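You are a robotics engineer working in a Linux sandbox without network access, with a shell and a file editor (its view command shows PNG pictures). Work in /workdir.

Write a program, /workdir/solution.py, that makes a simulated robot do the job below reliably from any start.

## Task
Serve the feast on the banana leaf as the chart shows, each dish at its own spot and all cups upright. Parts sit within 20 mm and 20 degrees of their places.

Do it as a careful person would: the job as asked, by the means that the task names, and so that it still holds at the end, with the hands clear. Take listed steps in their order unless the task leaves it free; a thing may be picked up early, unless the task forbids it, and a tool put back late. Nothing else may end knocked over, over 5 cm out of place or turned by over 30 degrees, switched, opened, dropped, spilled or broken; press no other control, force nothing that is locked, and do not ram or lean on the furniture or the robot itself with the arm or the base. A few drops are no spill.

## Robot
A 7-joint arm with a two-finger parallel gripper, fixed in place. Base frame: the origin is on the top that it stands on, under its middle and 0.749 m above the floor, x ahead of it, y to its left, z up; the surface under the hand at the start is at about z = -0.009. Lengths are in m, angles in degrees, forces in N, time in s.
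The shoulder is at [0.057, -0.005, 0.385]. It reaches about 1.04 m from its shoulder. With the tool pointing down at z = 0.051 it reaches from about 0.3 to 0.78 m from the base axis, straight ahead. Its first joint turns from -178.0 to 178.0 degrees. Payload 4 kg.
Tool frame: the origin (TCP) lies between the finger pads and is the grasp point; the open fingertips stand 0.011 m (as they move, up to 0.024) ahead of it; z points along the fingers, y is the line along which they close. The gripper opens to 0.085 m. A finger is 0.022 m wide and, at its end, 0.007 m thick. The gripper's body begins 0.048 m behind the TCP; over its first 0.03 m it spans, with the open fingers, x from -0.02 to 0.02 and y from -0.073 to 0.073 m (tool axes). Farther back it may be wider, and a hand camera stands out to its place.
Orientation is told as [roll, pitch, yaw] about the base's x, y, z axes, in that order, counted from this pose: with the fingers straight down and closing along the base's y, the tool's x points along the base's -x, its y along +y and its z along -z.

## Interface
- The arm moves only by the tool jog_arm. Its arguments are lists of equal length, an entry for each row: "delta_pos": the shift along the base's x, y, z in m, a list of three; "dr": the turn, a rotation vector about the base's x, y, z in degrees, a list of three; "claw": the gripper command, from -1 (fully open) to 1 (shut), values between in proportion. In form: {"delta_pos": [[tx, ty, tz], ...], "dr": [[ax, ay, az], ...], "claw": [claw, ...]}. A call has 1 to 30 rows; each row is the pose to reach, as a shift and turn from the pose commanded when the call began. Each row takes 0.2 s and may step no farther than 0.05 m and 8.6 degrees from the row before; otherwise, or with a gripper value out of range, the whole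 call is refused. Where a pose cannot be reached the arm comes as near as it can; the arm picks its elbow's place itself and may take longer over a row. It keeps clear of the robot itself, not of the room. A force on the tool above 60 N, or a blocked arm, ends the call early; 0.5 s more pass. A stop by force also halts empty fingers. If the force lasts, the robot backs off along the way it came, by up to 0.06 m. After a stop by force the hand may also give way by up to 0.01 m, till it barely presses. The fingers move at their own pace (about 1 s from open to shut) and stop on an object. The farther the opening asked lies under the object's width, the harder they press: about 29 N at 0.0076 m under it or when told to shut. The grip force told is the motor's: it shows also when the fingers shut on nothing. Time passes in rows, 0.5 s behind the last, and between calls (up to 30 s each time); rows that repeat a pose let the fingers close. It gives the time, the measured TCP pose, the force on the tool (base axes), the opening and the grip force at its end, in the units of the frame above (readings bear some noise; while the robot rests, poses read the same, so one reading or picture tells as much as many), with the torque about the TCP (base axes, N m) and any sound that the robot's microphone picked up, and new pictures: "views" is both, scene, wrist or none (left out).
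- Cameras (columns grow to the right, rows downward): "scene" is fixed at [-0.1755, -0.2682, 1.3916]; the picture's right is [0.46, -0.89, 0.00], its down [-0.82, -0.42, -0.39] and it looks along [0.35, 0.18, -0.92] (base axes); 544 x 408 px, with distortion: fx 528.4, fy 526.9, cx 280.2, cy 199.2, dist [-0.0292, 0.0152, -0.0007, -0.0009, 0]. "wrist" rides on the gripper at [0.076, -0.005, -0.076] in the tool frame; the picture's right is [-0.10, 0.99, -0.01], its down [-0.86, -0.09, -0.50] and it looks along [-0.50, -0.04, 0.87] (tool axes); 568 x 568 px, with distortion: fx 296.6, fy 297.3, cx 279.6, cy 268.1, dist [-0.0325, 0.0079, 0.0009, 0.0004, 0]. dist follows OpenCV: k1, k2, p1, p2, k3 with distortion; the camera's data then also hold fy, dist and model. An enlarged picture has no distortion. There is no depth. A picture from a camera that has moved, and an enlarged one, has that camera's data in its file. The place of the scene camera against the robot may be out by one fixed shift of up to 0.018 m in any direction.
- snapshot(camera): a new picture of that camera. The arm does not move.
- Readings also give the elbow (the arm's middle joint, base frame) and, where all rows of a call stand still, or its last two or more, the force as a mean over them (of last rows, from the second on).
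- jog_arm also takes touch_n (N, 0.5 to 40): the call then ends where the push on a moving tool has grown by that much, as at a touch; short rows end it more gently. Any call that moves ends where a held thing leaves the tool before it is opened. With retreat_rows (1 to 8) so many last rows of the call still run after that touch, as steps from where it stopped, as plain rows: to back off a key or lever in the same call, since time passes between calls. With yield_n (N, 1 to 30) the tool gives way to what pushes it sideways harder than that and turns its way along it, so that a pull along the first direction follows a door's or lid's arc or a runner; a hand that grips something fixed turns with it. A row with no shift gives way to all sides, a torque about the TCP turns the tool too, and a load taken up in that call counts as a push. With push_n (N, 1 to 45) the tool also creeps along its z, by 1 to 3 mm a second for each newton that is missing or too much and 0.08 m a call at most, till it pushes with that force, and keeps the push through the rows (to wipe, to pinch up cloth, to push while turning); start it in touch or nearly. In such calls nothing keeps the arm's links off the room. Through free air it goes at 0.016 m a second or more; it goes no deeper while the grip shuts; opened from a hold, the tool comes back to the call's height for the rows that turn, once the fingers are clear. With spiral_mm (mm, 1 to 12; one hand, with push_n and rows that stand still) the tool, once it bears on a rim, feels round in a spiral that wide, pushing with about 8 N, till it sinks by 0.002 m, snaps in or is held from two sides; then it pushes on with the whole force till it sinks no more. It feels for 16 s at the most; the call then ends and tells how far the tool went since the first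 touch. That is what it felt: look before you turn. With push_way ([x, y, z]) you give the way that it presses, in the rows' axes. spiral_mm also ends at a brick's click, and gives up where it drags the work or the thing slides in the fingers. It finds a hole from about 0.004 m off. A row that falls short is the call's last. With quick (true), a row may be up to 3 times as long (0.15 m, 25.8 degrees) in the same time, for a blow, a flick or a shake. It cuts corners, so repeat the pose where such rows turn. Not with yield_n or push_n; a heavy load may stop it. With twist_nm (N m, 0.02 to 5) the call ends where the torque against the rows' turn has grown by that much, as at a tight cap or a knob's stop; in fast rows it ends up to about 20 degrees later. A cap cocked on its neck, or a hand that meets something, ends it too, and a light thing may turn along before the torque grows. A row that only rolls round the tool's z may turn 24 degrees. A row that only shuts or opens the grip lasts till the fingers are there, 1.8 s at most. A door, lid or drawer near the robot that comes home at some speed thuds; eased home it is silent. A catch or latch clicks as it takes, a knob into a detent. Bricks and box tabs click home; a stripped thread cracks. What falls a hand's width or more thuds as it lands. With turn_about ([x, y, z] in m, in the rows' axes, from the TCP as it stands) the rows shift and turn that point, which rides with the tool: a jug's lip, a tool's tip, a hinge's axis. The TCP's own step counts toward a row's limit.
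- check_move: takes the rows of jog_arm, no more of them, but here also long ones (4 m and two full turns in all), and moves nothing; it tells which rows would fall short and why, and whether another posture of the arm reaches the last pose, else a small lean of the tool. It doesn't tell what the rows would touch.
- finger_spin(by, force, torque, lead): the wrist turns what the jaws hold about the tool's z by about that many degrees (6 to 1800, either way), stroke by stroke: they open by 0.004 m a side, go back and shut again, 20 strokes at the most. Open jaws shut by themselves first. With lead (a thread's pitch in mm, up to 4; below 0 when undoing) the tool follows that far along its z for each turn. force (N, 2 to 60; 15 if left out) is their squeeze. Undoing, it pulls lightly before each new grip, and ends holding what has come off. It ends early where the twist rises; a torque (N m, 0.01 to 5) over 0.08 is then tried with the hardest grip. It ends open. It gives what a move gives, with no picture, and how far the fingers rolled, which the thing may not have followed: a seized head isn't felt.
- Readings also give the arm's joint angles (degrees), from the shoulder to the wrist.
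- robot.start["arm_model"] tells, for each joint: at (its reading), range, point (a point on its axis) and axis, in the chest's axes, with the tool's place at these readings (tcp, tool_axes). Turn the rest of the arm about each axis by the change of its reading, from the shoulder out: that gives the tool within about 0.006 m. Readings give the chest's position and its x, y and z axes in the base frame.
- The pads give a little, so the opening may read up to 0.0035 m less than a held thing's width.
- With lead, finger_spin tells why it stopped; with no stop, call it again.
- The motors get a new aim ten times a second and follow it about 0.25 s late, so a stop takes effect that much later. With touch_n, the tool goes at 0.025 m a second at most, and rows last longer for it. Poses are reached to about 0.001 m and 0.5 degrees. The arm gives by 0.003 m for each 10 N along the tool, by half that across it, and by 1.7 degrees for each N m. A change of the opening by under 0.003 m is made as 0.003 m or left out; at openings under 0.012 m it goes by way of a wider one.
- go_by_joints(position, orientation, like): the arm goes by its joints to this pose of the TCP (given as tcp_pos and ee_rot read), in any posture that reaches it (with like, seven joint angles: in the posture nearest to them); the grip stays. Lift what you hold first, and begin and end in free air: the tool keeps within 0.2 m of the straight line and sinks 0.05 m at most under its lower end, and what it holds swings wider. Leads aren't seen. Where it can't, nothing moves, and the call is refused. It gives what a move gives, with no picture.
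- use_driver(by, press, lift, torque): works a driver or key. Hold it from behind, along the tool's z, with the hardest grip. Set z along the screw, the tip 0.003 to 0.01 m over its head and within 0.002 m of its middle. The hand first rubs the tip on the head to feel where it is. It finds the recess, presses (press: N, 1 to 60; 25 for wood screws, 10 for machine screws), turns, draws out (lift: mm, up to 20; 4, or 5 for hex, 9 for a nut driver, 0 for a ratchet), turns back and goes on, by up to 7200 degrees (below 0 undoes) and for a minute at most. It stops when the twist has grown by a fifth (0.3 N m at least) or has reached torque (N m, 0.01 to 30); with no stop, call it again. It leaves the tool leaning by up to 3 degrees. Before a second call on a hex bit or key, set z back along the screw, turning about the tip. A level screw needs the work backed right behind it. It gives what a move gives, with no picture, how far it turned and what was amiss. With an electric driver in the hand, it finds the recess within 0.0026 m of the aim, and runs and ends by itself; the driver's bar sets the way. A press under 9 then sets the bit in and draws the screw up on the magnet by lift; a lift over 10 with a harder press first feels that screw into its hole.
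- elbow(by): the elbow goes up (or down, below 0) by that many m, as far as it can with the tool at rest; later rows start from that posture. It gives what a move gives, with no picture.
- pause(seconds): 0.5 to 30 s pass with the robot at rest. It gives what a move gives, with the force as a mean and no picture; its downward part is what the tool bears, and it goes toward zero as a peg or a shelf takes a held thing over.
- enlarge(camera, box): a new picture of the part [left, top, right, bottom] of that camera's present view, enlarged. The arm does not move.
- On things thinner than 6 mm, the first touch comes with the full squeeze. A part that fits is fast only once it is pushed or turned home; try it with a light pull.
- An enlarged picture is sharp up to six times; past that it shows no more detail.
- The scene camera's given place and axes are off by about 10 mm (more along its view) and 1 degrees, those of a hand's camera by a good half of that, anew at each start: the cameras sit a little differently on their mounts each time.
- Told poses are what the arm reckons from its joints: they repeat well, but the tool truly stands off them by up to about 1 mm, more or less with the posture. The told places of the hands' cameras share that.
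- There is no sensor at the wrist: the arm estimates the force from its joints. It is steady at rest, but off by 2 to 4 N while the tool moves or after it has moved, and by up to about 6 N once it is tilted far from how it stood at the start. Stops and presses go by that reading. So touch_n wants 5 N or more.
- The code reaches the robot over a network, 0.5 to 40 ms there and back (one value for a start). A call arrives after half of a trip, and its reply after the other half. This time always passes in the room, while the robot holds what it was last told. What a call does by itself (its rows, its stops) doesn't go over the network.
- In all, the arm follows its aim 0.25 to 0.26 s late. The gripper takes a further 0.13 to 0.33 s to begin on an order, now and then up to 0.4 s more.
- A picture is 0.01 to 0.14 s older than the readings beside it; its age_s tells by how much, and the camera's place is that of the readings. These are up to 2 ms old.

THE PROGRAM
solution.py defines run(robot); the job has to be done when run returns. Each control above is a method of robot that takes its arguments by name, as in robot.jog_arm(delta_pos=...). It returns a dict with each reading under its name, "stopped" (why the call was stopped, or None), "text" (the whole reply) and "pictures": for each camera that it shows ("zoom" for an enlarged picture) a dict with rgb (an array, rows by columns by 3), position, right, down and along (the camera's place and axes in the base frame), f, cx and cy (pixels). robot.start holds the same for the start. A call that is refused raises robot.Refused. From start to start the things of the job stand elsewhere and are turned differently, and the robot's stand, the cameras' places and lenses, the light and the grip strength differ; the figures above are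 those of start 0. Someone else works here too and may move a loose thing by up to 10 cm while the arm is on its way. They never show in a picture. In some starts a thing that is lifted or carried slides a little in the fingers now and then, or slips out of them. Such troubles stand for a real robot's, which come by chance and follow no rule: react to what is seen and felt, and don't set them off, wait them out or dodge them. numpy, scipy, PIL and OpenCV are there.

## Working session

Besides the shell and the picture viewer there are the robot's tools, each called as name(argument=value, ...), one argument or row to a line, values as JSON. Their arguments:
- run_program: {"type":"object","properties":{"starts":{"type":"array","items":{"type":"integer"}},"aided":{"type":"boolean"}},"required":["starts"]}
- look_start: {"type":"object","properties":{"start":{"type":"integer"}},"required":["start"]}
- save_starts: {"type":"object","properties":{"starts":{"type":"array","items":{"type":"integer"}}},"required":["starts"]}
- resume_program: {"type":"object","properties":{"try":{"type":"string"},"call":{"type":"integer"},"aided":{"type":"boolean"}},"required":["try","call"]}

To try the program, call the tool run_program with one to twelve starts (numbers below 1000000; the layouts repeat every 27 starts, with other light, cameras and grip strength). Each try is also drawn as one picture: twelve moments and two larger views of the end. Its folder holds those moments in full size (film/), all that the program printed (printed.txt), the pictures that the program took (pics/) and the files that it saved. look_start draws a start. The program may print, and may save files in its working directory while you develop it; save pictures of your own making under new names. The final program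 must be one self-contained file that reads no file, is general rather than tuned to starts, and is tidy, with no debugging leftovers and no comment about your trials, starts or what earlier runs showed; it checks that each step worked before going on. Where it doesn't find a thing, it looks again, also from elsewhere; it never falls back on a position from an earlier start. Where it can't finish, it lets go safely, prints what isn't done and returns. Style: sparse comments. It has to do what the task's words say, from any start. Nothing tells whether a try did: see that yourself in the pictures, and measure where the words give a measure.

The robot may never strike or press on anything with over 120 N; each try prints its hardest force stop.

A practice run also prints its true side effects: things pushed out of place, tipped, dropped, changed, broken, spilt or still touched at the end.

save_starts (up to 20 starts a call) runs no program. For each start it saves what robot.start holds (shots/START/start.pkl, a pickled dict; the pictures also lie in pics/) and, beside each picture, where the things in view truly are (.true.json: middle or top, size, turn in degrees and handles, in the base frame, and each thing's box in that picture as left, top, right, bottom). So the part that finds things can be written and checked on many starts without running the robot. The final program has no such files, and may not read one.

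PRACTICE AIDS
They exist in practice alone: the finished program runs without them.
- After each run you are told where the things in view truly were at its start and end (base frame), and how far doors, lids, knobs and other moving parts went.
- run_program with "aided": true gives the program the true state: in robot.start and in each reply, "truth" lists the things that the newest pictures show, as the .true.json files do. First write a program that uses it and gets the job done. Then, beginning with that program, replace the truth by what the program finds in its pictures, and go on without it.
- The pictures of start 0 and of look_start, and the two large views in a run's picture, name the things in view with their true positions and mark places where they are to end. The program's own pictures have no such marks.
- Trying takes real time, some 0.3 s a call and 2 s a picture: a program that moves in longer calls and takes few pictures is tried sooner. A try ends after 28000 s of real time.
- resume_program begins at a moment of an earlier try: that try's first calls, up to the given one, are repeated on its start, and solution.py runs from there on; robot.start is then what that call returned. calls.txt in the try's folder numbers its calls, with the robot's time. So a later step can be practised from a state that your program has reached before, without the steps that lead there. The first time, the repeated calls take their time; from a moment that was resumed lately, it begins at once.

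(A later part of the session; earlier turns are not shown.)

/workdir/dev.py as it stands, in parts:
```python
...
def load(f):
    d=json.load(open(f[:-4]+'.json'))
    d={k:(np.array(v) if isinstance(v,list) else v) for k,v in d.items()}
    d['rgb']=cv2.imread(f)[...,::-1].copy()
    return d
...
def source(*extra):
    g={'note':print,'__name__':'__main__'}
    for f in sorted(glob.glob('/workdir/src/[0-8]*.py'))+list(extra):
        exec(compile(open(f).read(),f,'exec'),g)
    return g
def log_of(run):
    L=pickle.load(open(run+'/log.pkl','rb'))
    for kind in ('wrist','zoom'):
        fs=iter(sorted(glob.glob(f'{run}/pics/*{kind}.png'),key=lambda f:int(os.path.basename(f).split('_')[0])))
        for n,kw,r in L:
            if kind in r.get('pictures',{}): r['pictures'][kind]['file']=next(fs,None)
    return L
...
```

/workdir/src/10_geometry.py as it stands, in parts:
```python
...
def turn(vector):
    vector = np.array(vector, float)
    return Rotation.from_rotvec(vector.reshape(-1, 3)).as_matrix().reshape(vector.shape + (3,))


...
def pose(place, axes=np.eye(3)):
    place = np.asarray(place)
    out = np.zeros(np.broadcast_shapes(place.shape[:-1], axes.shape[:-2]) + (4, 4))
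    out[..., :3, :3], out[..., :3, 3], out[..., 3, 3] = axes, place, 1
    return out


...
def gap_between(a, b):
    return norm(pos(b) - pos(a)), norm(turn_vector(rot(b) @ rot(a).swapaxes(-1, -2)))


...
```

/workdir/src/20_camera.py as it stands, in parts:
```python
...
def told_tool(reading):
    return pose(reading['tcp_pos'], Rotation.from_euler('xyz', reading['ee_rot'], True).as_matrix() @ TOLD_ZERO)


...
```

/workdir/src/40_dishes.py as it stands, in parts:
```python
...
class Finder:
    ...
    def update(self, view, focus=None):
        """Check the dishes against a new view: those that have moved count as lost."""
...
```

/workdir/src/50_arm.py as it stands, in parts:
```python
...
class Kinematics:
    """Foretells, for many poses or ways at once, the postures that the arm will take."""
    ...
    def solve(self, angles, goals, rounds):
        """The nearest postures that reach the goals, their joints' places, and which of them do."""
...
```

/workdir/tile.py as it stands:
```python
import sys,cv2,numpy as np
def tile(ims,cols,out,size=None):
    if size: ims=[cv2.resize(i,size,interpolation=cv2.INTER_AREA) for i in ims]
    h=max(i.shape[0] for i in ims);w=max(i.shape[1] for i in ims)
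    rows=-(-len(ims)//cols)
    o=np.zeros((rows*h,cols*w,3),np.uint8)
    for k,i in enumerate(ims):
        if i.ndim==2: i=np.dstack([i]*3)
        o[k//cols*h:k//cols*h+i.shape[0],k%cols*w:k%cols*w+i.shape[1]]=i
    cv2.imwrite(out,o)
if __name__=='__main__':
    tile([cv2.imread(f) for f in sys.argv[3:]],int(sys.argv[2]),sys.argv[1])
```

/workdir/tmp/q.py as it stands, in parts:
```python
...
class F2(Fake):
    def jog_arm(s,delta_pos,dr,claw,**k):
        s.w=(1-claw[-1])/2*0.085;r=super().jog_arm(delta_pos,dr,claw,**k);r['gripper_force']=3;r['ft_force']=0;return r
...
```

```bash
cd /workdir; cat $(ls -d runs/* | tail -1)/dev.txt
```

```text
ask 19.9 1.1s w20.0 f1.2 | ask 23.1 1.2s w22.9 f0.1 | ask 18.6 1.2s w19.1 f29.8 |  1.0s w19.7 f6.2 |  1.0s w19.7 f5.8 |  1.0s w19.7 f5.9 |  1.1s w19.7 f5.3 |  1.0s w19.7 f5.5 |  1.0s w19.7 f6.2 | 
ask 23.1 1.2s w23.2 f0.1 | ask 18.6 1.2s w19.7 f6.3 |  1.0s w19.7 f6.0 |  1.0s w19.7 f6.3 |  1.0s w19.7 f6.5 | 
ask 23.1 1.3s w23.2 f0.1 | ask 18.6 0.9s w19.7 f6.2 |  1.0s w19.7 f6.5 |  1.0s w19.7 f6.3 |  1.0s w19.7 f6.7 | 
ask 23.1 1.3s w23.2 f0.0 | ask 18.6 0.9s w19.7 f6.1 |  1.0s w19.7 f6.7 |  1.1s w19.7 f6.8 |  1.0s w19.7 f6.6 | 
ask 22.0 1.2s w22.3 f0.0 | ask 18.6 1.2s w19.7 f6.5 |  1.0s w19.7 f6.0 |  1.1s w19.7 f6.6 |  1.0s w19.7 f6.5 | 
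ask 22.6 1.2s w22.3 f0.0 | ask 18.6 1.2s w19.7 f7.0 |  1.1s w19.7 f6.4 |  1.0s w19.7 f6.6 |  1.0s w19.7 f6.8 | 
ask 24.0 1.1s w24.4 f0.0 | ask 18.6 1.2s w19.7 f6.5 |  1.0s w19.7 f7.3 |  1.0s w19.7 f6.3 |  1.0s w19.7 f6.5 | 
ask 24.6 1.0s w24.4 f0.1 | ask 18.6 0.9s w19.7 f6.2 |  1.0s w19.7 f6.4 |  1.0s w19.7 f6.3 |  1.0s w19.7 f6.4 | 
ask 25.0 1.2s w25.2 f0.0 | ask 18.6 0.9s w19.7 f6.2 |  1.0s w19.7 f6.5 |  1.1s w19.7 f7.1 |  1.0s w19.7 f6.1 | 
ask 26.0 0.9s w26.4 f0.1 | ask 18.6 1.1s w19.7 f6.3 |  1.0s w19.7 f6.9 |  1.1s w19.7 f6.5 |  1.0s w19.7 f6.6 | 
ask 28.0 1.1s w28.4 f0.1 | ask 18.6 1.1s w19.7 f6.6 |  1.1s w19.7 f6.3 |  1.0s w19.7 f7.1 |  1.0s w19.7 f6.5 | 
ask 32.0 1.3s w32.5 f0.1 | ask 18.6 1.2s w19.7 f7.1 |  1.0s w19.7 f7.0 |  1.0s w19.7 f6.9 |  1.0s w19.7 f6.4 | 
ask 22.8 1.3s w23.2 f0.1 | ask 19.5 1.2s w20.0 f3.0 |  1.0s w20.0 f2.8 |  1.0s w20.0 f2.8 | 
ask 24.0 0.9s w23.5 f0.1 | ask 19.5 1.2s w20.0 f1.4 |  1.0s w20.0 f1.3 |  1.0s w20.0 f1.4 | 
ask 26.5 1.1s w26.7 f0.1 | ask 19.5 1.0s w20.0 f0.8 |  1.0s w20.0 f0.7 |  1.0s w20.0 f1.0 | 
ask 31.5 1.1s w31.9 f0.1 | ask 19.5 1.2s w20.0 f3.7 |  1.0s w20.0 f3.6 |  1.0s w20.0 f3.7 | 
ask 22.3 1.2s w22.3 f0.0 | ask 19.0 1.3s w20.0 f2.0 |  1.0s w20.0 f1.4 |  1.0s w20.0 f1.7 | 
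ask 23.5 1.2s w24.1 f0.0 | ask 19.0 1.0s w20.0 f4.9 |  1.0s w20.0 f4.7 |  1.0s w20.0 f4.5 | 
ask 26.0 1.1s w26.4 f0.1 | ask 19.0 1.2s w20.0 f2.1 |  1.0s w20.0 f1.7 |  1.0s w20.0 f1.9 | 
ask 31.0 1.3s w30.7 f0.1 | ask 19.0 1.1s w20.0 f4.6 |  1.1s w20.0 f4.7 |  1.0s w20.0 f4.6 | 
ask 21.5 1.2s w22.3 f0.1 | ask 18.2 1.2s w19.7 f6.1 |  1.0s w19.7 f5.5 |  1.0s w19.7 f5.9 | 
ask 22.7 1.2s w22.3 f0.0 | ask 18.2 0.9s w19.7 f6.2 |  1.1s w19.7 f6.1 |  1.0s w19.7 f6.1 | 
ask 25.2 0.9s w25.2 f0.0 | ask 18.2 1.1s w19.7 f6.3 |  1.1s w19.7 f5.8 |  1.0s w19.7 f6.0 | 
ask 30.2 1.1s w30.4 f0.1 | ask 18.2 1.1s w19.7 f6.5 |  1.1s w19.7 f6.7 |  1.0s w19.7 f6.6 | 
ask 21.1 1.2s w22.3 f0.1 | ask 17.8 1.7s w19.7 f8.5 |  1.1s w19.7 f8.5 |  1.0s w19.7 f8.4 | 
ask 22.3 1.2s w22.0 f0.1 | ask 17.8 1.1s w19.7 f7.7 |  1.1s w19.7 f7.5 |  1.0s w19.7 f7.0 | 
ask 24.8 0.9s w25.2 f0.1 | ask 17.8 2.0s w19.7 f11.5 |  1.0s w19.7 f10.7 |  1.0s w19.7 f11.1 | 
ask 29.8 1.1s w29.9 f0.1 | ask 17.8 1.2s w19.7 f7.8 |  1.0s w19.7 f7.7 |  1.0s w19.7 f7.8 | 
ask 20.7 0.7s w19.7 f7.9 | ask 17.4 0.8s w19.7 f7.6 |  1.0s w19.7 f8.6 |  1.0s w19.7 f7.6 | 
ask 21.9 1.2s w22.0 f0.0 | ask 17.4 1.0s w19.7 f11.8 |  1.0s w19.7 f12.0 |  1.0s w19.7 f11.3 | 
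ask 24.4 1.1s w24.9 f0.0 | ask 17.4 1.2s w19.7 f8.3 |  1.0s w19.7 f8.6 |  1.0s w19.7 f8.5 | 
ask 29.4 1.1s w29.3 f0.1 | ask 17.4 1.2s w19.7 f11.0 |  1.0s w19.7 f11.9 |  1.0s w19.7 f11.9 | 
ask 20.3 0.7s w19.7 f11.5 | ask 17.0 0.8s w19.7 f11.5 |  1.0s w19.7 f11.8 |  1.0s w19.7 f11.5 | 
ask 21.5 1.2s w22.0 f0.1 | ask 17.0 1.2s w19.7 f12.5 |  1.0s w19.7 f13.1 |  1.0s w19.7 f12.8 | 
ask 24.0 1.1s w23.5 f0.0 | ask 17.0 1.1s w19.7 f13.1 |  1.1s w19.7 f13.2 |  1.0s w19.7 f13.3 | 
ask 29.0 1.1s w28.7 f0.1 | ask 17.0 1.1s w19.7 f12.6 |  1.1s w19.7 f13.2 |  1.0s w19.7 f13.2 | 
```

```bash
cd /workdir && cat > solution.py <<'E'
import pickle
def run(robot):
    t=[robot.start['t']];log=[];s=[1]
    def g(w,move=0):
        s[0]*=-1 if move else 1
        r=robot.jog_arm(delta_pos=[[0,0,-s[0]*move]],dr=[[0,0,0]],claw=[1-2*w/85])
        o=(round(r['t']-t[0],1),round(r['gripper_width']*1000-w,1),r['gripper_force']);t[0]=r['t'];return o
    g(40)
    for k in range(14):
        for d in (4.5,12):
            for w in (40-d,40): log.append(('pure',d,w<40,[g(w)]))
            for w in (40-d,40): log.append(('move',d,w<40,[g(w,0.002) for _ in range(3)]))
    pickle.dump(log,open('g.pkl','wb'))
E
```

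```text
(no output)
```

run_program(
  starts=[216,220],
  aided=true,
)

```text
start 216: the program ran to its end; ended at 213 s after 225 calls; force stops 0; side effects: none; picture: runs/015_start216/film.png
truly, at the start (base frame, m): thoran cup middle [0.362, -0.402, 0.018], turned -25.0 degrees; curd relish cup middle [0.334, 0.279, 0.018], turned 165.0 degrees; beetroot relish cup middle [0.418, 0.195, 0.018], turned 64.0 degrees; avial cup middle [0.307, 0.215, 0.018], turned 159.0 degrees; fried bean cup middle [0.262, -0.225, 0.02], turned 45.0 degrees; pumpkin curry cup middle [0.561, -0.325, 0.018], turned 74.0 degrees; ginger pickle cup middle [0.446, -0.408, 0.015], turned 33.0 degrees; mango pickle cup middle [0.335, -0.301, 0.015], turned -33.0 degrees; lime pickle cup middle [0.194, 0.327, 0.015], turned 23.0 degrees; jaggery payasam tumbler middle [0.482, 0.395, 0.031], turned -11.0 degrees; milk payasam tumbler middle [0.473, -0.502, 0.031], turned -56.0 degrees; red rice mound middle [0.359, 0.076, 0.023], turned 17.0 degrees; red rice mound middle [0.459, 0.268, 0.021], turned 72.0 degrees; small pappadam middle [0.237, -0.491, 0.012], turned 124.0 degrees; rice fritter middle [0.455, 0.081, 0.019], turned 75.0 degrees; jaggery banana chunk middle [0.357, 0.137, 0.014], turned -22.0 degrees
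truly, at the end (base frame, m): thoran cup middle [0.362, -0.402, 0.018], turned -25.0 degrees; curd relish cup middle [0.334, 0.279, 0.018], turned 165.0 degrees; beetroot relish cup middle [0.418, 0.195, 0.018], turned 64.0 degrees; avial cup middle [0.307, 0.215, 0.018], turned 159.0 degrees; fried bean cup middle [0.262, -0.225, 0.02], turned 45.0 degrees; pumpkin curry cup middle [0.561, -0.325, 0.018], turned 74.0 degrees; ginger pickle cup middle [0.446, -0.408, 0.015], turned 33.0 degrees; mango pickle cup middle [0.335, -0.301, 0.015], turned -33.0 degrees; lime pickle cup middle [0.194, 0.327, 0.015], turned 23.0 degrees; jaggery payasam tumbler middle [0.482, 0.395, 0.031], turned -11.0 degrees; milk payasam tumbler middle [0.473, -0.502, 0.031], turned -56.0 degrees; red rice mound middle [0.359, 0.076, 0.023], turned 17.0 degrees; red rice mound middle [0.459, 0.268, 0.021], turned 72.0 degrees; small pappadam middle [0.237, -0.491, 0.012], turned 124.0 degrees; rice fritter middle [0.455, 0.081, 0.019], turned 75.0 degrees; jaggery banana chunk middle [0.357, 0.137, 0.014], turned -22.0 degrees

start 220: the program ran to its end; ended at 216 s after 225 calls; force stops 0; side effects: none; picture: runs/015_start220/film.png
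truly, at the start (base frame, m): thoran cup middle [0.189, 0.482, 0.022], turned 174.0 degrees; curd relish cup middle [0.357, -0.064, 0.022], turned -45.0 degrees; beetroot relish cup middle [0.048, 0.484, 0.022], turned 137.0 degrees; avial cup middle [0.28, -0.017, 0.022], turned -164.0 degrees; fried bean cup middle [0.517, -0.081, 0.022], turned -20.0 degrees; pumpkin curry cup middle [0.103, 0.406, 0.022], turned -171.0 degrees; ginger pickle cup middle [0.46, -0.007, 0.02], turned -162.0 degrees; mango pickle cup middle [0.593, 0.021, 0.02], turned -123.0 degrees; lime pickle cup middle [0.031, 0.389, 0.02], turned -23.0 degrees; jaggery payasam tumbler middle [0.14, 0.299, 0.036], turned -146.0 degrees; milk payasam tumbler middle [0.513, -0.214, 0.035], turned 57.0 degrees; red rice mound middle [0.241, 0.149, 0.028], turned 141.0 degrees; red rice mound middle [0.057, 0.326, 0.026], turned -143.0 degrees; small pappadam middle [0.618, 0.145, 0.017], turned -114.0 degrees; rice fritter middle [-0.054, 0.336, 0.021], turned 55.0 degrees; jaggery banana chunk middle [0.194, 0.328, 0.019], turned -144.0 degrees
truly, at the end (base frame, m): thoran cup middle [0.189, 0.482, 0.022], turned 174.0 degrees; curd relish cup middle [0.357, -0.064, 0.022], turned -45.0 degrees; beetroot relish cup middle [0.048, 0.484, 0.022], turned 137.0 degrees; avial cup middle [0.28, -0.017, 0.022], turned -164.0 degrees; fried bean cup middle [0.517, -0.081, 0.022], turned -20.0 degrees; pumpkin curry cup middle [0.103, 0.406, 0.022], turned -171.0 degrees; ginger pickle cup middle [0.46, -0.007, 0.02], turned -162.0 degrees; mango pickle cup middle [0.593, 0.021, 0.02], turned -123.0 degrees; lime pickle cup middle [0.031, 0.389, 0.02], turned -23.0 degrees; jaggery payasam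 tumbler middle [0.14, 0.299, 0.036], turned -146.0 degrees; milk payasam tumbler middle [0.513, -0.214, 0.035], turned 57.0 degrees; red rice mound middle [0.241, 0.149, 0.028], turned 141.0 degrees; red rice mound middle [0.057, 0.326, 0.026], turned -143.0 degrees; small pappadam middle [0.618, 0.145, 0.017], turned -114.0 degrees; rice fritter middle [-0.054, 0.336, 0.021], turned 55.0 degrees; jaggery banana chunk middle [0.194, 0.328, 0.019], turned -144.0 degrees
```

```bash
cd /workdir && python3 - <<'E'
import pickle,glob
L=sum((pickle.load(open(f,'rb')) for f in glob.glob('runs/015*/g.pkl')),[])
for kind in ('pure','move'):
  for d in (4.5,12):
    for c in (True,False):
        R=[l[3] for l in L if l[:3]==(kind,d,c)]
        if kind=='pure': print(kind,d,c,' '.join('%.1f:%.1f'%r[0][:2]+('(%.0f)'%r[0][2] if r[0][2]>0.5 else '') for r in R))
        else: print(kind,d,c,' | '.join(' '.join('%.1f'%x[1]+('(%.0f)'%x[2] if x[2]>0.5 else '') for x in r) for r in R if abs(r[1][1])>0.8 or abs(r[2][1])>0.8),'|| first',' '.join('%.1f'%r[0][1] for r in R))
E
```

```text
pure 4.5 True 1.1:-0.3 1.2:-0.3 0.9:-0.3 1.1:-0.3 1.1:-0.3 1.1:-0.3 0.9:-0.3 1.2:-0.3 1.1:-0.3 0.9:-0.3 1.2:-0.3 1.1:-0.3 0.9:-0.3 1.2:-0.3 1.1:-0.4 1.1:0.5 1.1:0.5 1.1:-0.4 0.9:0.5 1.0:-0.4 1.0:-0.4 0.9:-0.4 1.1:-0.4 0.9:-0.4 1.1:-0.4 1.1:-0.4 1.0:-0.4 1.1:-0.4
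pure 4.5 False 1.1:0.4 1.1:0.4 1.2:0.4 1.0:0.4 0.9:0.4 1.2:0.4 1.1:0.4 0.9:0.4 1.0:0.4 1.1:0.4 1.1:0.4 1.2:0.4 1.1:0.4 0.9:0.4 1.2:0.0 1.2:0.0 1.1:0.0 1.1:0.0 1.1:0.0 1.1:0.0 1.1:0.0 1.2:0.0 0.9:0.0 1.1:0.0 0.9:0.0 0.9:0.0 0.9:0.0 1.0:0.0
pure 12 True 1.2:0.4 1.1:0.4 1.1:0.4 1.3:0.4 1.1:0.4 1.1:0.4 1.2:0.4 1.3:0.4 0.9:0.4 1.2:0.4 1.1:0.4 1.1:0.4 1.1:0.4 1.1:0.4 1.1:0.1 1.1:0.1 1.3:0.1 1.1:0.1 1.1:0.1 1.4:0.1 1.2:0.1 1.1:0.1 1.3:0.1 1.1:0.1 1.1:0.1 1.2:0.1 1.2:0.1 1.1:0.1
pure 12 False 1.3:0.4 1.2:0.4 1.3:0.4 1.2:0.4 1.2:0.4 1.1:0.4 1.1:0.4 1.2:0.4 1.1:0.4 0.9:0.4 1.4:0.4 1.1:0.4 1.1:0.4 1.2:0.4 1.0:0.0 1.2:0.0 1.1:0.0 1.1:0.0 0.9:0.0 1.1:0.0 1.1:0.0 1.2:0.0 1.1:0.0 1.3:0.0 1.3:0.0 1.1:0.0 1.1:0.0 1.2:0.0
move 4.5 True  || first -0.3 -0.3 -0.3 -0.3 -0.3 -0.3 -0.3 -0.3 -0.3 -0.3 -0.3 -0.3 -0.3 -0.3 -0.4 0.5 0.5 0.5 -0.4 -0.4 0.5 -0.4 -0.4 -0.4 -0.4 -0.4 -0.4 -0.4
move 4.5 False  || first 0.4 0.4 0.4 0.4 0.4 0.4 0.4 0.4 0.4 0.4 0.4 0.4 0.4 0.4 0.0 0.0 0.0 0.0 0.0 0.0 0.0 0.0 0.0 0.0 0.0 0.0 0.0 0.0
move 12 True  || first 0.4 0.4 0.4 0.4 0.4 0.4 0.4 0.4 0.4 0.4 0.4 0.4 0.4 0.4 0.1 0.1 0.1 0.1 0.1 0.1 0.1 0.1 0.1 0.1 0.1 0.1 0.1 0.1
move 12 False  || first 0.4 0.4 0.4 0.4 0.4 0.4 0.4 0.4 0.4 0.4 0.4 0.4 0.4 0.4 0.0 0.0 0.0 0.0 0.0 0.0 0.0 0.0 0.0 0.0 0.0 0.0 0.0 0.0
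```

```bash
cd /workdir && cat > solution.py <<'E'
import numpy as np
def run(robot):
    out=open('dev.txt','w');t=[robot.start['t']];rng=np.random.default_rng(1)
    def show(tag,r):
        out.write('%s %.1fs w%.1f f%.1f%s | '%(tag,r['t']-t[0],r['gripper_width']*1000,r['gripper_force'],' STOP' if r['stopped'] else ''));t[0]=r['t']
    def g(w,d=(0,0,0),a=0,quiet=False):
        r=robot.jog_arm(delta_pos=[list(d)],dr=[[0,0,a]],claw=[1-2*w/85])
        if quiet: t[0]=r['t']
        else: show('%.1f'%w,r)
    at=np.zeros(3)
    for k in range(48):
        b=18.6 if k<4 else rng.uniform(17.8,19.3)
        if k%2: g(19.9);g(b+4.5,quiet=True)
        g(b);g(b);g(b)
        new=rng.uniform(-1,1,3)*(0.001,0.001,3)
        g(32,quiet=True);g(32,(*(new-at)[:2],0),new[2]-at[2],True);at=new
        out.write('\n')
E
```

```text
(no output)
```

resume_program(
  try="013_start216",
  call=48,
  aided=true,
)

```text
start 216: the program ran to its end; ended at 428 s after 288 calls; force stops 0; side effects: the hand isn't clear of sadya chunk0; picture: runs/016_start216/film.png
truly, at the start (base frame, m): thoran cup middle [0.362, -0.402, 0.018], turned -25.0 degrees; curd relish cup middle [0.334, 0.279, 0.018], turned 165.0 degrees; beetroot relish cup middle [0.418, 0.195, 0.018], turned 64.0 degrees; avial cup middle [0.307, 0.215, 0.018], turned 159.0 degrees; fried bean cup middle [0.262, -0.225, 0.02], turned 45.0 degrees; pumpkin curry cup middle [0.561, -0.325, 0.018], turned 74.0 degrees; ginger pickle cup middle [0.446, -0.408, 0.015], turned 33.0 degrees; mango pickle cup middle [0.335, -0.301, 0.015], turned -33.0 degrees; lime pickle cup middle [0.194, 0.327, 0.015], turned 23.0 degrees; jaggery payasam tumbler middle [0.482, 0.395, 0.031], turned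 -11.0 degrees; milk payasam tumbler middle [0.473, -0.502, 0.031], turned -56.0 degrees; red rice mound middle [0.359, 0.076, 0.023], turned 17.0 degrees; red rice mound middle [0.459, 0.268, 0.021], turned 72.0 degrees; small pappadam middle [0.237, -0.491, 0.012], turned 124.0 degrees; rice fritter middle [0.455, 0.081, 0.019], turned 75.0 degrees; jaggery banana chunk middle [0.357, 0.137, 0.014], turned -22.0 degrees
truly, at the end (base frame, m): thoran cup middle [0.362, -0.402, 0.018], turned -25.0 degrees; curd relish cup middle [0.334, 0.279, 0.018], turned 165.0 degrees; beetroot relish cup middle [0.418, 0.195, 0.018], turned 64.0 degrees; avial cup middle [0.307, 0.215, 0.018], turned 159.0 degrees; fried bean cup middle [0.261, -0.225, 0.02], turned 45.0 degrees; pumpkin curry cup middle [0.561, -0.325, 0.018], turned 74.0 degrees; ginger pickle cup middle [0.446, -0.408, 0.015], turned 33.0 degrees; mango pickle cup middle [0.335, -0.301, 0.015], turned -33.0 degrees; lime pickle cup middle [0.194, 0.327, 0.015], turned 23.0 degrees; jaggery payasam tumbler middle [0.482, 0.395, 0.031], turned -11.0 degrees; milk payasam tumbler middle [0.473, -0.502, 0.031], turned -56.0 degrees; red rice mound middle [0.359, 0.076, 0.023], turned 17.0 degrees; red rice mound middle [0.459, 0.268, 0.021], turned 72.0 degrees; small pappadam middle [0.237, -0.491, 0.012], turned 124.0 degrees; rice fritter middle [0.455, 0.081, 0.019], turned 75.0 degrees; jaggery banana chunk middle [0.356, 0.137, 0.014], turned -19.0 degrees
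```

```bash
cd /workdir; cat $(ls -d runs/* | tail -1)/dev.txt
```

```text
18.6 1.1s w20.0 f4.7 | 18.6 0.8s w20.0 f4.1 | 18.6 0.7s w20.0 f4.3 | 
19.9 1.4s w20.0 f2.0 | 18.6 0.9s w20.0 f4.9 | 18.6 0.7s w20.0 f4.4 | 18.6 0.8s w20.0 f4.5 | 
18.6 1.1s w19.7 f5.8 | 18.6 0.7s w19.7 f5.9 | 18.6 0.8s w19.7 f5.8 | 
19.9 1.2s w20.3 f0.1 | 18.6 1.1s w19.7 f6.0 | 18.6 0.7s w19.7 f6.7 | 18.6 0.7s w19.7 f6.5 | 
18.3 1.1s w19.7 f6.8 | 18.3 0.7s w19.7 f6.3 | 18.3 0.8s w19.7 f6.3 | 
19.9 1.1s w20.3 f0.0 | 18.0 1.1s w19.7 f7.1 | 18.0 0.7s w19.7 f6.5 | 18.0 0.7s w19.7 f6.6 | 
18.9 1.1s w20.0 f2.5 | 18.9 0.7s w20.0 f3.4 | 18.9 0.8s w20.0 f1.9 | 
19.9 1.1s w20.0 f1.3 | 19.2 1.0s w20.0 f3.6 | 19.2 0.7s w20.0 f4.0 | 19.2 0.7s w20.0 f4.6 | 
18.0 1.9s w19.7 f3.7 | 18.0 0.6s w19.7 f9.5 STOP | 18.0 0.7s w19.7 f9.0 | 
19.9 1.1s w20.0 f0.0 | 18.7 2.1s w19.7 f16.4 STOP | 18.7 0.7s w19.7 f5.4 | 18.7 0.8s w19.7 f5.1 | 
17.9 2.0s w19.7 f8.7 | 17.9 0.7s w19.7 f7.9 | 17.9 0.7s w19.7 f8.1 | 
19.9 1.1s w20.3 f0.9 | 18.8 1.0s w19.1 f20.5 | 18.8 0.9s w26.4 f0.8 STOP | 18.8 0.7s w20.0 f3.8 | 
19.1 1.2s w20.0 f1.7 | 19.1 0.7s w20.0 f1.8 | 19.1 0.7s w20.0 f1.7 | 
19.9 1.2s w20.0 f1.0 | 18.0 1.1s w19.7 f8.0 | 18.0 0.8s w19.7 f7.8 | 18.0 0.7s w19.7 f8.0 | 
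18.1 1.1s w19.7 f7.0 | 18.1 0.8s w19.7 f7.1 | 18.1 0.7s w19.7 f7.0 | 
19.9 1.4s w20.3 f1.4 | 19.1 0.9s w19.7 f14.9 | 19.1 1.1s w28.4 f0.1 STOP | 19.1 0.7s w20.0 f4.8 | 
18.2 1.2s w20.0 f5.5 | 18.2 0.7s w20.0 f5.8 | 18.2 0.7s w20.0 f5.9 | 
19.9 1.1s w20.3 f0.0 | 19.1 1.1s w20.0 f2.5 | 19.1 0.8s w20.0 f2.4 | 19.1 0.7s w20.0 f2.0 | 
19.0 1.2s w19.7 f4.8 | 19.0 0.7s w19.7 f4.5 | 19.0 0.7s w19.7 f4.5 | 
19.9 1.1s w20.0 f2.1 | 19.1 1.1s w19.7 f5.1 | 19.1 0.7s w19.7 f4.6 | 19.1 0.8s w19.7 f4.8 | 
18.8 1.3s w19.7 f5.8 | 18.8 0.8s w19.7 f5.7 | 18.8 0.7s w19.7 f5.7 | 
19.9 1.2s w20.3 f0.2 | 18.8 1.1s w19.7 f6.4 | 18.8 0.7s w19.7 f5.6 | 18.8 0.8s w19.7 f6.6 | 
19.0 1.1s w20.0 f2.3 | 19.0 0.8s w20.0 f2.7 | 19.0 0.7s w20.0 f3.0 | 
19.9 1.2s w20.0 f1.3 | 18.4 1.1s w19.7 f8.3 | 18.4 0.7s w19.7 f8.0 | 18.4 0.7s w19.7 f8.1 | 
18.4 1.3s w19.7 f6.9 | 18.4 0.7s w19.7 f7.5 | 18.4 0.8s w19.7 f6.8 | 
19.9 1.1s w20.3 f0.2 | 18.0 1.1s w19.7 f6.2 | 18.0 0.7s w19.7 f6.5 | 18.0 0.7s w19.7 f6.2 | 
18.8 1.9s w21.2 f0.4 STOP | 18.8 0.7s w20.0 f5.0 | 18.8 0.7s w20.0 f4.7 | 
19.9 0.9s w20.0 f1.8 | 19.0 0.9s w19.7 f3.7 | 19.0 0.8s w19.7 f4.3 | 19.0 0.7s w19.7 f4.1 | 
19.3 1.1s w20.9 f4.2 | 19.3 0.7s w20.9 f5.0 | 19.3 0.7s w20.3 f4.6 | 
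19.9 1.1s w20.9 f2.8 | 18.2 0.9s w20.0 f6.3 | 18.2 0.8s w20.0 f5.7 | 18.2 0.7s w20.0 f6.5 | 
18.4 1.2s w19.7 f5.8 | 18.4 0.7s w19.7 f5.8 | 18.4 0.7s w19.7 f5.8 | 
19.9 1.1s w20.3 f0.4 | 18.7 0.9s w20.0 f6.0 | 18.7 0.7s w20.0 f6.1 | 18.7 0.8s w20.0 f6.5 | 
18.5 1.1s w20.0 f6.7 | 18.5 0.8s w20.0 f6.5 | 18.5 0.7s w20.0 f6.4 | 
19.9 1.2s w20.3 f0.1 | 18.2 1.1s w19.7 f6.8 | 18.2 0.7s w19.7 f6.3 | 18.2 0.8s w19.7 f6.5 | 
19.3 1.1s w20.0 f3.4 | 19.3 0.8s w20.0 f2.6 | 19.3 0.7s w20.0 f3.5 | 
19.9 1.2s w20.0 f0.6 | 18.7 0.9s w20.0 f4.1 | 18.7 0.7s w20.0 f3.5 | 18.7 0.8s w20.0 f3.5 | 
17.9 1.1s w19.7 f10.0 | 17.9 0.8s w19.7 f9.2 | 17.9 0.7s w19.7 f10.0 | 
19.9 1.1s w20.3 f0.9 | 18.6 0.9s w19.7 f6.9 | 18.6 0.7s w19.7 f7.1 | 18.6 0.7s w19.7 f7.2 | 
18.6 1.2s w19.7 f6.9 | 18.6 0.7s w19.7 f6.2 | 18.6 0.7s w19.7 f6.9 | 
19.9 1.1s w20.3 f0.1 | 18.2 0.9s w19.7 f6.8 | 18.2 0.7s w19.7 f6.2 | 18.2 0.8s w19.7 f6.8 | 
18.1 1.4s w19.7 f6.6 | 18.1 0.7s w19.7 f7.1 | 18.1 0.7s w19.7 f6.6 | 
19.9 1.2s w20.3 f0.0 | 18.4 1.1s w19.7 f6.6 | 18.4 0.7s w19.7 f6.6 | 18.4 0.8s w19.7 f6.8 | 
18.6 1.1s w19.7 f6.6 | 18.6 0.8s w19.7 f6.3 | 18.6 0.7s w19.7 f6.6 | 
19.9 1.2s w20.3 f0.0 | 18.1 1.1s w19.7 f6.7 | 18.1 0.7s w19.7 f6.9 | 18.1 0.7s w19.7 f6.3 | 
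18.8 1.5s w20.0 f3.1 | 18.8 0.8s w20.0 f3.0 | 18.8 0.7s w20.0 f3.1 | 
19.9 1.2s w20.0 f1.0 | 17.8 1.1s w19.7 f8.1 | 17.8 0.7s w19.7 f8.1 | 17.8 0.7s w19.7 f8.0 | 
18.9 1.3s w20.0 f3.0 | 18.9 0.7s w20.0 f3.7 | 18.9 0.8s w20.0 f3.2 | 
19.9 1.1s w20.0 f1.0 | 17.8 1.1s w19.7 f8.0 | 17.8 0.7s w19.7 f8.2 | 17.8 0.7s w19.7 f8.5 | 
```

```bash
cd /workdir && cat > solution.py <<'E'
import numpy as np,pickle
def run(robot):
    t=[robot.start['t']];rng=np.random.default_rng(2);log=[]
    def g(*ws,d=0):
        r=robot.jog_arm(delta_pos=[[0,0,d*(k%2==len(ws)%2)] for k in range(len(ws))],dr=[[0,0,0]]*len(ws),claw=[1-2*w/85 for w in ws])
        o=(round(r['t']-t[0],1),round(r['gripper_width']*1000,1),r['gripper_force'],bool(r['stopped']));t[0]=r['t'];return o
    for k in range(200):
        mode=k%4;depth=rng.uniform(0.2,3) if mode!=3 else rng.uniform(2.5,7);b=20.1-depth
        if mode==0: g(b+3.2);a=g(b)
        elif mode==1: g(b+12);a=g(b)
        elif mode==2: g(b+9);a=g(*np.linspace(b+9,b,10)[1:],d=0.0003)
        else: g(b+12);a=g(b)
        log.append((mode,depth,a,g(b)))
    pickle.dump(log,open('g.pkl','wb'))
E
```

```text
(no output)
```

resume_program(
  try="013_start216",
  call=48,
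  aided=true,
)

```text
start 216: the program ran to its end; ended at 850 s after 600 calls; force stops 0; side effects: sadya chunk0 is still touched; picture: runs/017_start216/film.png
truly, at the start (base frame, m): thoran cup middle [0.362, -0.402, 0.018], turned -25.0 degrees; curd relish cup middle [0.334, 0.279, 0.018], turned 165.0 degrees; beetroot relish cup middle [0.418, 0.195, 0.018], turned 64.0 degrees; avial cup middle [0.307, 0.215, 0.018], turned 159.0 degrees; fried bean cup middle [0.262, -0.225, 0.02], turned 45.0 degrees; pumpkin curry cup middle [0.561, -0.325, 0.018], turned 74.0 degrees; ginger pickle cup middle [0.446, -0.408, 0.015], turned 33.0 degrees; mango pickle cup middle [0.335, -0.301, 0.015], turned -33.0 degrees; lime pickle cup middle [0.194, 0.327, 0.015], turned 23.0 degrees; jaggery payasam tumbler middle [0.482, 0.395, 0.031], turned -11.0 degrees; milk payasam tumbler middle [0.473, -0.502, 0.031], turned -56.0 degrees; red rice mound middle [0.359, 0.076, 0.023], turned 17.0 degrees; red rice mound middle [0.459, 0.268, 0.021], turned 72.0 degrees; small pappadam middle [0.237, -0.491, 0.012], turned 124.0 degrees; rice fritter middle [0.455, 0.081, 0.019], turned 75.0 degrees; jaggery banana chunk middle [0.357, 0.137, 0.014], turned -22.0 degrees
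truly, at the end (base frame, m): thoran cup middle [0.362, -0.402, 0.018], turned -25.0 degrees; curd relish cup middle [0.334, 0.279, 0.018], turned 165.0 degrees; beetroot relish cup middle [0.418, 0.195, 0.018], turned 64.0 degrees; avial cup middle [0.307, 0.215, 0.018], turned 159.0 degrees; fried bean cup middle [0.262, -0.225, 0.02], turned 45.0 degrees; pumpkin curry cup middle [0.561, -0.325, 0.018], turned 74.0 degrees; ginger pickle cup middle [0.446, -0.408, 0.015], turned 33.0 degrees; mango pickle cup middle [0.335, -0.301, 0.015], turned -33.0 degrees; lime pickle cup middle [0.194, 0.327, 0.015], turned 23.0 degrees; jaggery payasam tumbler middle [0.482, 0.395, 0.031], turned -11.0 degrees; milk payasam tumbler middle [0.473, -0.502, 0.031], turned -56.0 degrees; red rice mound middle [0.36, 0.076, 0.023], turned 17.0 degrees; red rice mound middle [0.459, 0.268, 0.021], turned 72.0 degrees; small pappadam middle [0.237, -0.491, 0.012], turned 124.0 degrees; rice fritter middle [0.455, 0.081, 0.019], turned 75.0 degrees; jaggery banana chunk middle [0.357, 0.138, 0.014], turned -22.0 degrees
```

```bash
cd /workdir; python3 - <<'E'
import pickle,glob
L=pickle.load(open(sorted(glob.glob('runs/*/g.pkl'))[-1],'rb'))
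for m in range(4):
    print(m,' '.join('%.1f:%.0f'%(d,b[2])+('*%s'%((a[:3],b[1]),) if a[3] or b[3] or abs(a[2]-b[2])>2 or (a[0]>1.6 and m!=2) else '') for _,d,a,b in sorted(l for l in L if l[0]==m)));print()
E
```

```text
0 0.2:0 0.3:0 0.3:2 0.3:0 0.4:0 0.4:2 0.5:1 0.5:2 0.5:3 0.5:3 0.5:0 0.7:4 0.8:3 0.9:4 1.0:4 1.0:2 1.1:3 1.1:2 1.2:4 1.4:4 1.4:5 1.5:6 1.5:5 1.5:4 1.6:5 1.6:5 1.7:10*((1.2, 18.8, 54.0), 19.7) 1.7:6 1.8:5*((1.2, 19.7, 5.5), 19.7) 1.8:6 1.9:8 1.9:9 2.0:8 2.1:8 2.1:7 2.2:6 2.2:9 2.3:8 2.3:8 2.4:8 2.4:11 2.4:7 2.7:11 2.7:10 2.7:10 2.7:9 2.9:11 2.9:10 2.9:12 2.9:10

1 0.2:1 0.2:0 0.3:0 0.3:1 0.3:1 0.3:0 0.4:2 0.5:1 0.7:2 0.7:3 0.8:4 0.9:4 0.9:4 0.9:1 0.9:1 0.9:4 1.0:5 1.0:3 1.0:2 1.0:2 1.1:3 1.2:3 1.3:4 1.6:6 1.8:7 1.8:6 1.9:6 1.9:8 1.9:6 2.0:9 2.0:9 2.1:9*((2.0, 19.7, 8.0), 19.7) 2.1:9*((1.2, 19.1, 21.6), 19.7) 2.1:7 2.1:8 2.2:7 2.2:7 2.2:8 2.3:7 2.4:11 2.5:11 2.5:8 2.5:8 2.5:7 2.6:11 2.7:11 2.8:10 2.9:11 2.9:13 2.9:12

2 0.2:0 0.4:1 0.4:4 0.4:6 0.5:4 0.5:0 0.6:6 0.6:5 0.7:3 0.8:0 0.9:1 1.0:6 1.3:6 1.3:8 1.3:6 1.3:6 1.4:1*((2.8, 18.8, 46.0), 24.4) 1.5:8 1.5:1*((2.3, 19.1, 22.8), 28.1) 1.6:6 1.6:6 1.7:9 1.7:7*((2.8, 19.1, 20.1), 20.0) 1.8:1*((2.5, 19.1, 21.4), 22.9) 1.9:8 1.9:8 1.9:7*((2.8, 19.1, 22.3), 19.7) 1.9:8 2.0:10 2.0:9 2.1:8 2.2:9 2.2:11 2.2:9*((3.2, 19.7, 6.0), 19.7) 2.5:14 2.5:12 2.5:12 2.6:9 2.7:14 2.7:10 2.7:14 2.7:13 2.7:13 2.8:10 2.8:12 2.9:12 2.9:13 2.9:13 2.9:13 2.9:14

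3 2.6:8 2.7:10 2.9:12 2.9:13 3.0:12 3.2:12 3.2:13 3.3:14 3.3:11 3.4:13 3.4:12 3.4:12 3.4:15 3.5:11 3.6:13 3.7:13 3.8:16 3.8:14 4.1:16 4.2:19 4.3:20 4.3:18 4.4:18 4.5:18 4.5:19*((1.9, 19.1, 19.4), 19.1) 4.5:19 4.6:19*((1.9, 19.1, 19.1), 19.1) 4.7:21 4.7:24 4.8:21 5.0:22 5.0:21 5.0:24 5.2:23 5.3:23 5.3:26 5.5:24 5.6:28 5.6:26 5.8:27 5.9:29 6.0:30 6.0:30 6.2:31 6.2:30 6.4:34 6.5:36 6.6:32 6.7:37 6.9:37
```

```bash
cd /workdir
python3 - <<'E'
from dev import *
for r in ('013_start216','013_start220','006_start0'):
    try: L=log_of('runs/'+r)
    except Exception as e: continue
    d={}
    for k,(n,kw,x) in enumerate(L):
        for t in x.get('truth') or []:
            if 'cup' not in t['name'] and 'tumb' not in t['name']: d.setdefault(t['name'],{}).setdefault(tuple(t['size']),k)
    print(r,d)
E
cat > solution.py <<'E'
import numpy as np
def run(robot):
    out=open('dev.txt','w');t=[robot.start['t']];rng=np.random.default_rng(2)
    def g(w,rows=[[0,0,0]]):
        r=robot.jog_arm(delta_pos=rows,dr=[[0,0,0]]*len(rows),claw=[1-2*w/85]*len(rows))
        o=(round(r['t']-t[0],1),round(r['gripper_width']*1000,1),r['gripper_force'],'STOP' if r['stopped'] else '');t[0]=r['t'];return o
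    for k in range(30):
        b=27.0+rng.uniform(-0.2,0.3);need=0.9 if k<18 else 1.5;seq=[]
        while b>24:
            g(b+3.6+rng.uniform(0,0.8));o=g(b);seq.append(o[2])
            if o[2]>=need: break
            b-=0.35
        out.write('%.1f %s %s'%(b,seq,o))
        if k%3==0:
            u=g(b,[[0,0,0.008],[0,0,0.012],[-0.02,-0.01,0.012],[0,0,0.012]]);out.write(' up %s'%(u,))
            if u[3]: return
            out.write(' down %s'%(g(b,[[0,0,-0.006],[0,0,-0.01],[0,0,-0.012]]),))
        out.write('\n');out.flush()
        if b<=24: return
E
```

```text
013_start216 {'red rice mound': {(0.056, 0.056, 0.037): 0}, 'small pappadam': {(0.058, 0.058, 0.019): 0}, 'rice fritter': {(0.04, 0.04, 0.028): 0}, 'jaggery banana chunk': {(0.02, 0.02, 0.018): 0}}
013_start220 {'red rice mound': {(0.052, 0.052, 0.035): 0}, 'small pappadam': {(0.054, 0.054, 0.018): 0}, 'rice fritter': {(0.037, 0.037, 0.026): 0}, 'jaggery banana chunk': {(0.019, 0.019, 0.017): 0}}
```

resume_program(
  try="013_start216",
  call=131,
  aided=true,
)

```text
start 216: the program ran to its end; ended at 662 s after 296 calls; force stops 0; side effects: sadya banana is still touched; picture: runs/018_start216/film.png
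truly, at the start (base frame, m): thoran cup middle [0.362, -0.402, 0.018], turned -25.0 degrees; curd relish cup middle [0.334, 0.279, 0.018], turned 165.0 degrees; beetroot relish cup middle [0.418, 0.195, 0.018], turned 64.0 degrees; avial cup middle [0.307, 0.215, 0.018], turned 159.0 degrees; fried bean cup middle [0.262, -0.225, 0.02], turned 45.0 degrees; pumpkin curry cup middle [0.561, -0.325, 0.018], turned 74.0 degrees; ginger pickle cup middle [0.446, -0.408, 0.015], turned 33.0 degrees; mango pickle cup middle [0.335, -0.301, 0.015], turned -33.0 degrees; lime pickle cup middle [0.194, 0.327, 0.015], turned 23.0 degrees; jaggery payasam tumbler middle [0.482, 0.395, 0.031], turned -11.0 degrees; milk payasam tumbler middle [0.473, -0.502, 0.031], turned -56.0 degrees; red rice mound middle [0.359, 0.076, 0.023], turned 17.0 degrees; red rice mound middle [0.459, 0.268, 0.021], turned 72.0 degrees; small pappadam middle [0.237, -0.491, 0.012], turned 124.0 degrees; rice fritter middle [0.455, 0.081, 0.019], turned 75.0 degrees; jaggery banana chunk middle [0.357, 0.137, 0.014], turned -22.0 degrees
truly, at the end (base frame, m): thoran cup middle [0.362, -0.402, 0.018], turned -25.0 degrees; curd relish cup middle [0.334, 0.279, 0.018], turned 165.0 degrees; beetroot relish cup middle [0.418, 0.195, 0.018], turned 64.0 degrees; avial cup middle [0.307, 0.215, 0.018], turned 159.0 degrees; fried bean cup middle [0.39, -0.167, 0.02], turned 64.0 degrees; ginger pickle cup middle [0.446, -0.408, 0.015], turned 33.0 degrees; mango pickle cup middle [0.335, -0.301, 0.015], turned -33.0 degrees; lime pickle cup middle [0.194, 0.327, 0.015], turned 23.0 degrees; jaggery payasam tumbler middle [0.482, 0.395, 0.031], turned -11.0 degrees; milk payasam tumbler middle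 [0.473, -0.502, 0.031], turned -56.0 degrees; red rice mound middle [0.301, -0.024, 0.023], turned -11.0 degrees; red rice mound middle [0.459, 0.268, 0.021], turned 72.0 degrees; small pappadam middle [0.237, -0.491, 0.012], turned 124.0 degrees; jaggery banana chunk middle [0.383, 0.125, 0.014], turned 3.0 degrees; jaggery banana chunk middle [0.172, -0.302, 0.012], turned -80.0 degrees; small banana middle [0.398, -0.241, 0.018], turned 158.0 degrees
```

```bash
cd /workdir; cat $(ls -d runs/* | tail -1)/dev.txt
```

```text
25.9 [0.1, 0.8, 0.6, 1.5] (1.3, 26.1, 1.5, '') up (1.3, 26.1, 2.2, '') down (1.1, 26.1, 0.8, '')
26.1 [0.1, 0.1, 0.1, 1.1] (1.2, 26.1, 1.1, '')
26.4 [0.1, 0.0, 1.1] (0.9, 26.4, 1.1, '')
25.6 [0.0, 0.0, 0.6, 0.3, 1.8] (1.2, 26.1, 1.8, '') up (1.3, 26.1, 2.1, '') down (1.1, 26.1, 1.9, '')
25.9 [0.2, 0.1, 0.1, 1.3] (1.2, 26.1, 1.3, '')
26.2 [0.0, 0.1, 0.1, 1.1] (1.2, 26.4, 1.1, '')
26.2 [0.1, 0.1, 1.2] (1.2, 26.4, 1.2, '') up (1.3, 26.4, 0.9, '') down (1.1, 26.4, 1.5, '')
25.7 [0.0, 0.0, 0.4, 0.7, 2.4] (1.2, 26.1, 2.4, '')
25.8 [0.0, 0.0, 0.1, 0.0, 1.1] (1.2, 26.1, 1.1, '')
26.4 [0.0, 0.1, 1.5] (1.2, 26.4, 1.5, '') up (1.4, 26.4, 1.6, '') down (1.1, 26.4, 0.8, '')
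25.4 [0.0, 0.1, 0.5, 0.4, 0.7, 2.0] (1.3, 26.1, 2.0, '')
26.1 [0.1, 0.1, 0.0, 1.6] (1.3, 26.1, 1.6, '')
25.4 [0.0, 0.0, 0.1, 0.5, 0.7, 2.2] (1.3, 26.1, 2.2, '') up (1.3, 26.1, 2.6, '') down (1.1, 26.1, 3.0, '')
25.7 [0.1, 0.4, 0.4, 0.1, 1.5] (1.2, 26.1, 1.5, '')
26.0 [0.0, 0.0, 0.1, 1.4] (1.2, 26.1, 1.4, '')
26.5 [0.1, 1.0] (1.1, 26.4, 1.0, '') up (1.3, 26.4, 0.7, '') down (1.2, 26.4, 1.2, '')
25.8 [0.0, 0.0, 0.4, 0.3, 1.8] (1.2, 26.1, 1.8, '')
26.1 [0.1, 0.1, 1.5] (1.2, 26.1, 1.5, '')
25.4 [0.1, 0.1, 0.9, 0.9, 2.7] (1.2, 26.1, 2.7, '') up (1.4, 26.1, 1.4, '') down (1.1, 26.1, 1.9, '')
25.9 [0.4, 0.2, 0.0, 1.6] (1.2, 26.1, 1.6, '')
25.5 [0.0, 0.0, 0.0, 1.2, 1.0, 2.4] (1.3, 26.1, 2.4, '')
25.8 [0.2, 0.4, 0.0, 2.1] (1.2, 26.1, 2.1, '') up (1.3, 26.1, 2.4, '') down (1.1, 26.1, 1.6, '')
25.4 [0.1, 0.1, 0.1, 1.3, 0.6, 2.3] (1.3, 26.1, 2.3, '')
25.9 [0.2, 0.6, 0.6, 1.5] (1.2, 26.1, 1.5, '')
25.4 [0.0, 0.1, 0.0, 1.2, 0.8, 2.1] (1.3, 26.1, 2.1, '') up (1.3, 26.1, 3.0, '') down (1.1, 26.1, 2.5, '')
25.3 [0.0, 0.2, 0.3, 1.2, 1.2, 1.9] (1.2, 25.5, 1.9, '')
25.2 [0.1, 0.0, 0.9, 0.1, 1.4, 1.2, 2.9] (1.1, 25.5, 2.9, '')
25.9 [0.1, 0.1, 0.6, 0.0, 1.5] (1.2, 26.1, 1.5, '') up (1.4, 26.1, 1.5, '') down (1.1, 26.1, 1.8, '')
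25.3 [0.0, 0.0, 0.1, 1.2, 1.2, 2.4] (1.2, 26.1, 2.4, '')
25.9 [0.0, 0.2, 0.3, 1.7] (1.1, 26.1, 1.7, '')
```

```bash
cd /workdir && python3 - <<'E'
from dev import *
S=source();globals().update({k:v for k,v in S.items() if k[0]!='_'})
for r,k in (('013_start216',380),('013_start220',891)):
    L=log_of('runs/'+r);K=Kinematics(L[0][2])
    print(L[k-1][2]['joint angles']);print(L[k][2]['text'])
    T=told_tool(L[k-1][2]);kw=L[k][1];W=pose(pos(T)+kw['delta_pos'],turn(np.radians(kw['dr']))@rot(T))
    print(pos(W[-1]),gap_between(W[-1],told_tool(L[k][2])))
    q=np.radians(L[k-1][2]['joint angles'])[None]
    for i,w in enumerate(W):
        q,j,_=K.solve(q,w[None],6)
        if i%6==0 or i==len(W)-1: print(i,np.degrees(q[0]).round(),j[0,3])
E=[];errs=[]
for r in glob.glob('runs/01[0-3]*'):
    L=log_of(r)
    E+=[x['elbow'] for n,kw,x in L if 'elbow' in x]
    for (_,_,a),(n,kw,b) in zip(L,L[1:]):
        if n=='jog_arm' and 'tcp_pos' in a and not b['stopped']:
            T=told_tool(a);errs.append(gap_between(pose(pos(T)+kw['delta_pos'][-1],turn(np.radians(kw['dr'][-1]))@rot(T)),told_tool(b)))
E=np.array(E);print(np.unique(E[np.argsort(np.hypot(E[:,0]+0.057,E[:,1]-0.17))[:30]].round(2),axis=0));errs=np.array(errs);print(np.sort(errs,0)[-12:].T)
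E
```

```text
[-57.9, 2.9, -37.3, 117.9, -0.4, 70.8, 1.2]
t: 1128.3
tcp_pos: [0.3043, 0.0858, 0.3385]
ee_rot: [-2.7, 3.9, -161.0]
ft_force: [-0.4, 2.6, 1.6]
ft_torque: [-0.39, 0.08, 0.04]
gripper_width: 0.0847
gripper_force: 0.0
joint angles: [-39.9, -5.7, -49.9, 123.5, -9.0, 57.1, 13.8]
elbow: [0.0192, 0.0239, 0.8031]
joints allow a turn about the tool's z of: [0.0, -160.0]
chest position: [0.0002, -0.0001, 0.3846]
chest axes: [[1.0, 0.0, 0.0], [0.0, 1.0, 0.0], [0.0, 0.0, 1.0]]
stops so far: 1
stopped in row 25: the arm was blocked (arm near the robot's body); the commanded pose is now the measured one
[0.2987 0.1142 0.3381] (np.float64(0.028916617387568046), np.float64(0.11181065829170472))
0 [-58.   3. -37. 118.  -0.  71.   1.] [ 0.0638 -0.0184  0.8051]
6 [-54.   1. -42. 119.  -2.  67.   3.] [ 0.056  -0.0062  0.8054]
12 [-49.  -1. -46. 120.  -4.  64.   6.] [0.0454 0.006  0.8052]
18 [-45.  -4. -50. 122.  -6.  60.  10.] [0.0312 0.0185 0.8041]
24 [-41.  -7. -53. 124. -11.  56.  16.] [0.013  0.0306 0.8017]
27 [-39.  -8. -53. 124. -12.  55.  18.] [0.0061 0.0341 0.8006]
[-25.6, 28.1, 7.1, 118.2, -36.3, 37.2, 50.3]
t: 2793.8
tcp_pos: [0.4573, -0.0321, 0.2024]
ee_rot: [12.5, 8.4, 171.3]
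ft_force: [1.5, -1.8, 1.2]
ft_torque: [0.42, 0.13, 0.09]
gripper_width: 0.0852
gripper_force: 0.1
joint angles: [32.6, 29.7, 36.0, 119.9, -6.5, 29.4, -5.3]
elbow: [0.242, 0.108, 0.749]
joints allow a turn about the tool's z of: [230.0, -250.0]
chest position: [-0.0, -0.0001, 0.3848]
chest axes: [[1.0, 0.0, 0.0], [0.0, 1.0, 0.0], [0.0, 0.0, 1.0]]
[ 0.4571 -0.0313  0.202 ] (np.float64(0.0009415145574655781), np.float64(0.00592385242685645))
0 [-26.  28.   7. 118. -36.  37.  50.] [ 0.2357 -0.09    0.7564]
6 [-11.  26.  13. 119. -28.  32.  35.] [ 0.241  -0.04    0.7626]
12 [  6.  26.  22. 120. -19.  29.  18.] [0.2446 0.0151 0.7626]
18 [ 24.  28.  32. 120. -10.  29.   2.] [0.2439 0.0768 0.7554]
22 [ 33.  30.  36. 120.  -7.  29.  -5.] [0.241  0.1097 0.7485]
[[-0.11  0.06  0.76]
 [-0.11  0.06  0.77]
 [-0.09  0.04  0.78]
 [-0.07  0.03  0.78]
 [-0.06  0.03  0.79]
 [-0.05  0.03  0.79]
 [-0.05  0.04  0.79]
 [-0.04  0.03  0.79]
 [-0.04  0.05  0.79]
 [ 0.01  0.05  0.8 ]
 [ 0.03  0.21  0.75]
 [ 0.04  0.21  0.75]
 [ 0.05  0.08  0.8 ]
 [ 0.08  0.21  0.75]]
[[0.0015 0.0015 0.0015 0.0015 0.0015 0.0015 0.0015 0.0015 0.0016 0.0016 0.0017 0.0017]
 [0.0114 0.0114 0.0115 0.0116 0.0116 0.0117 0.012  0.0122 0.0126 0.0127 0.0135 0.0148]]
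```

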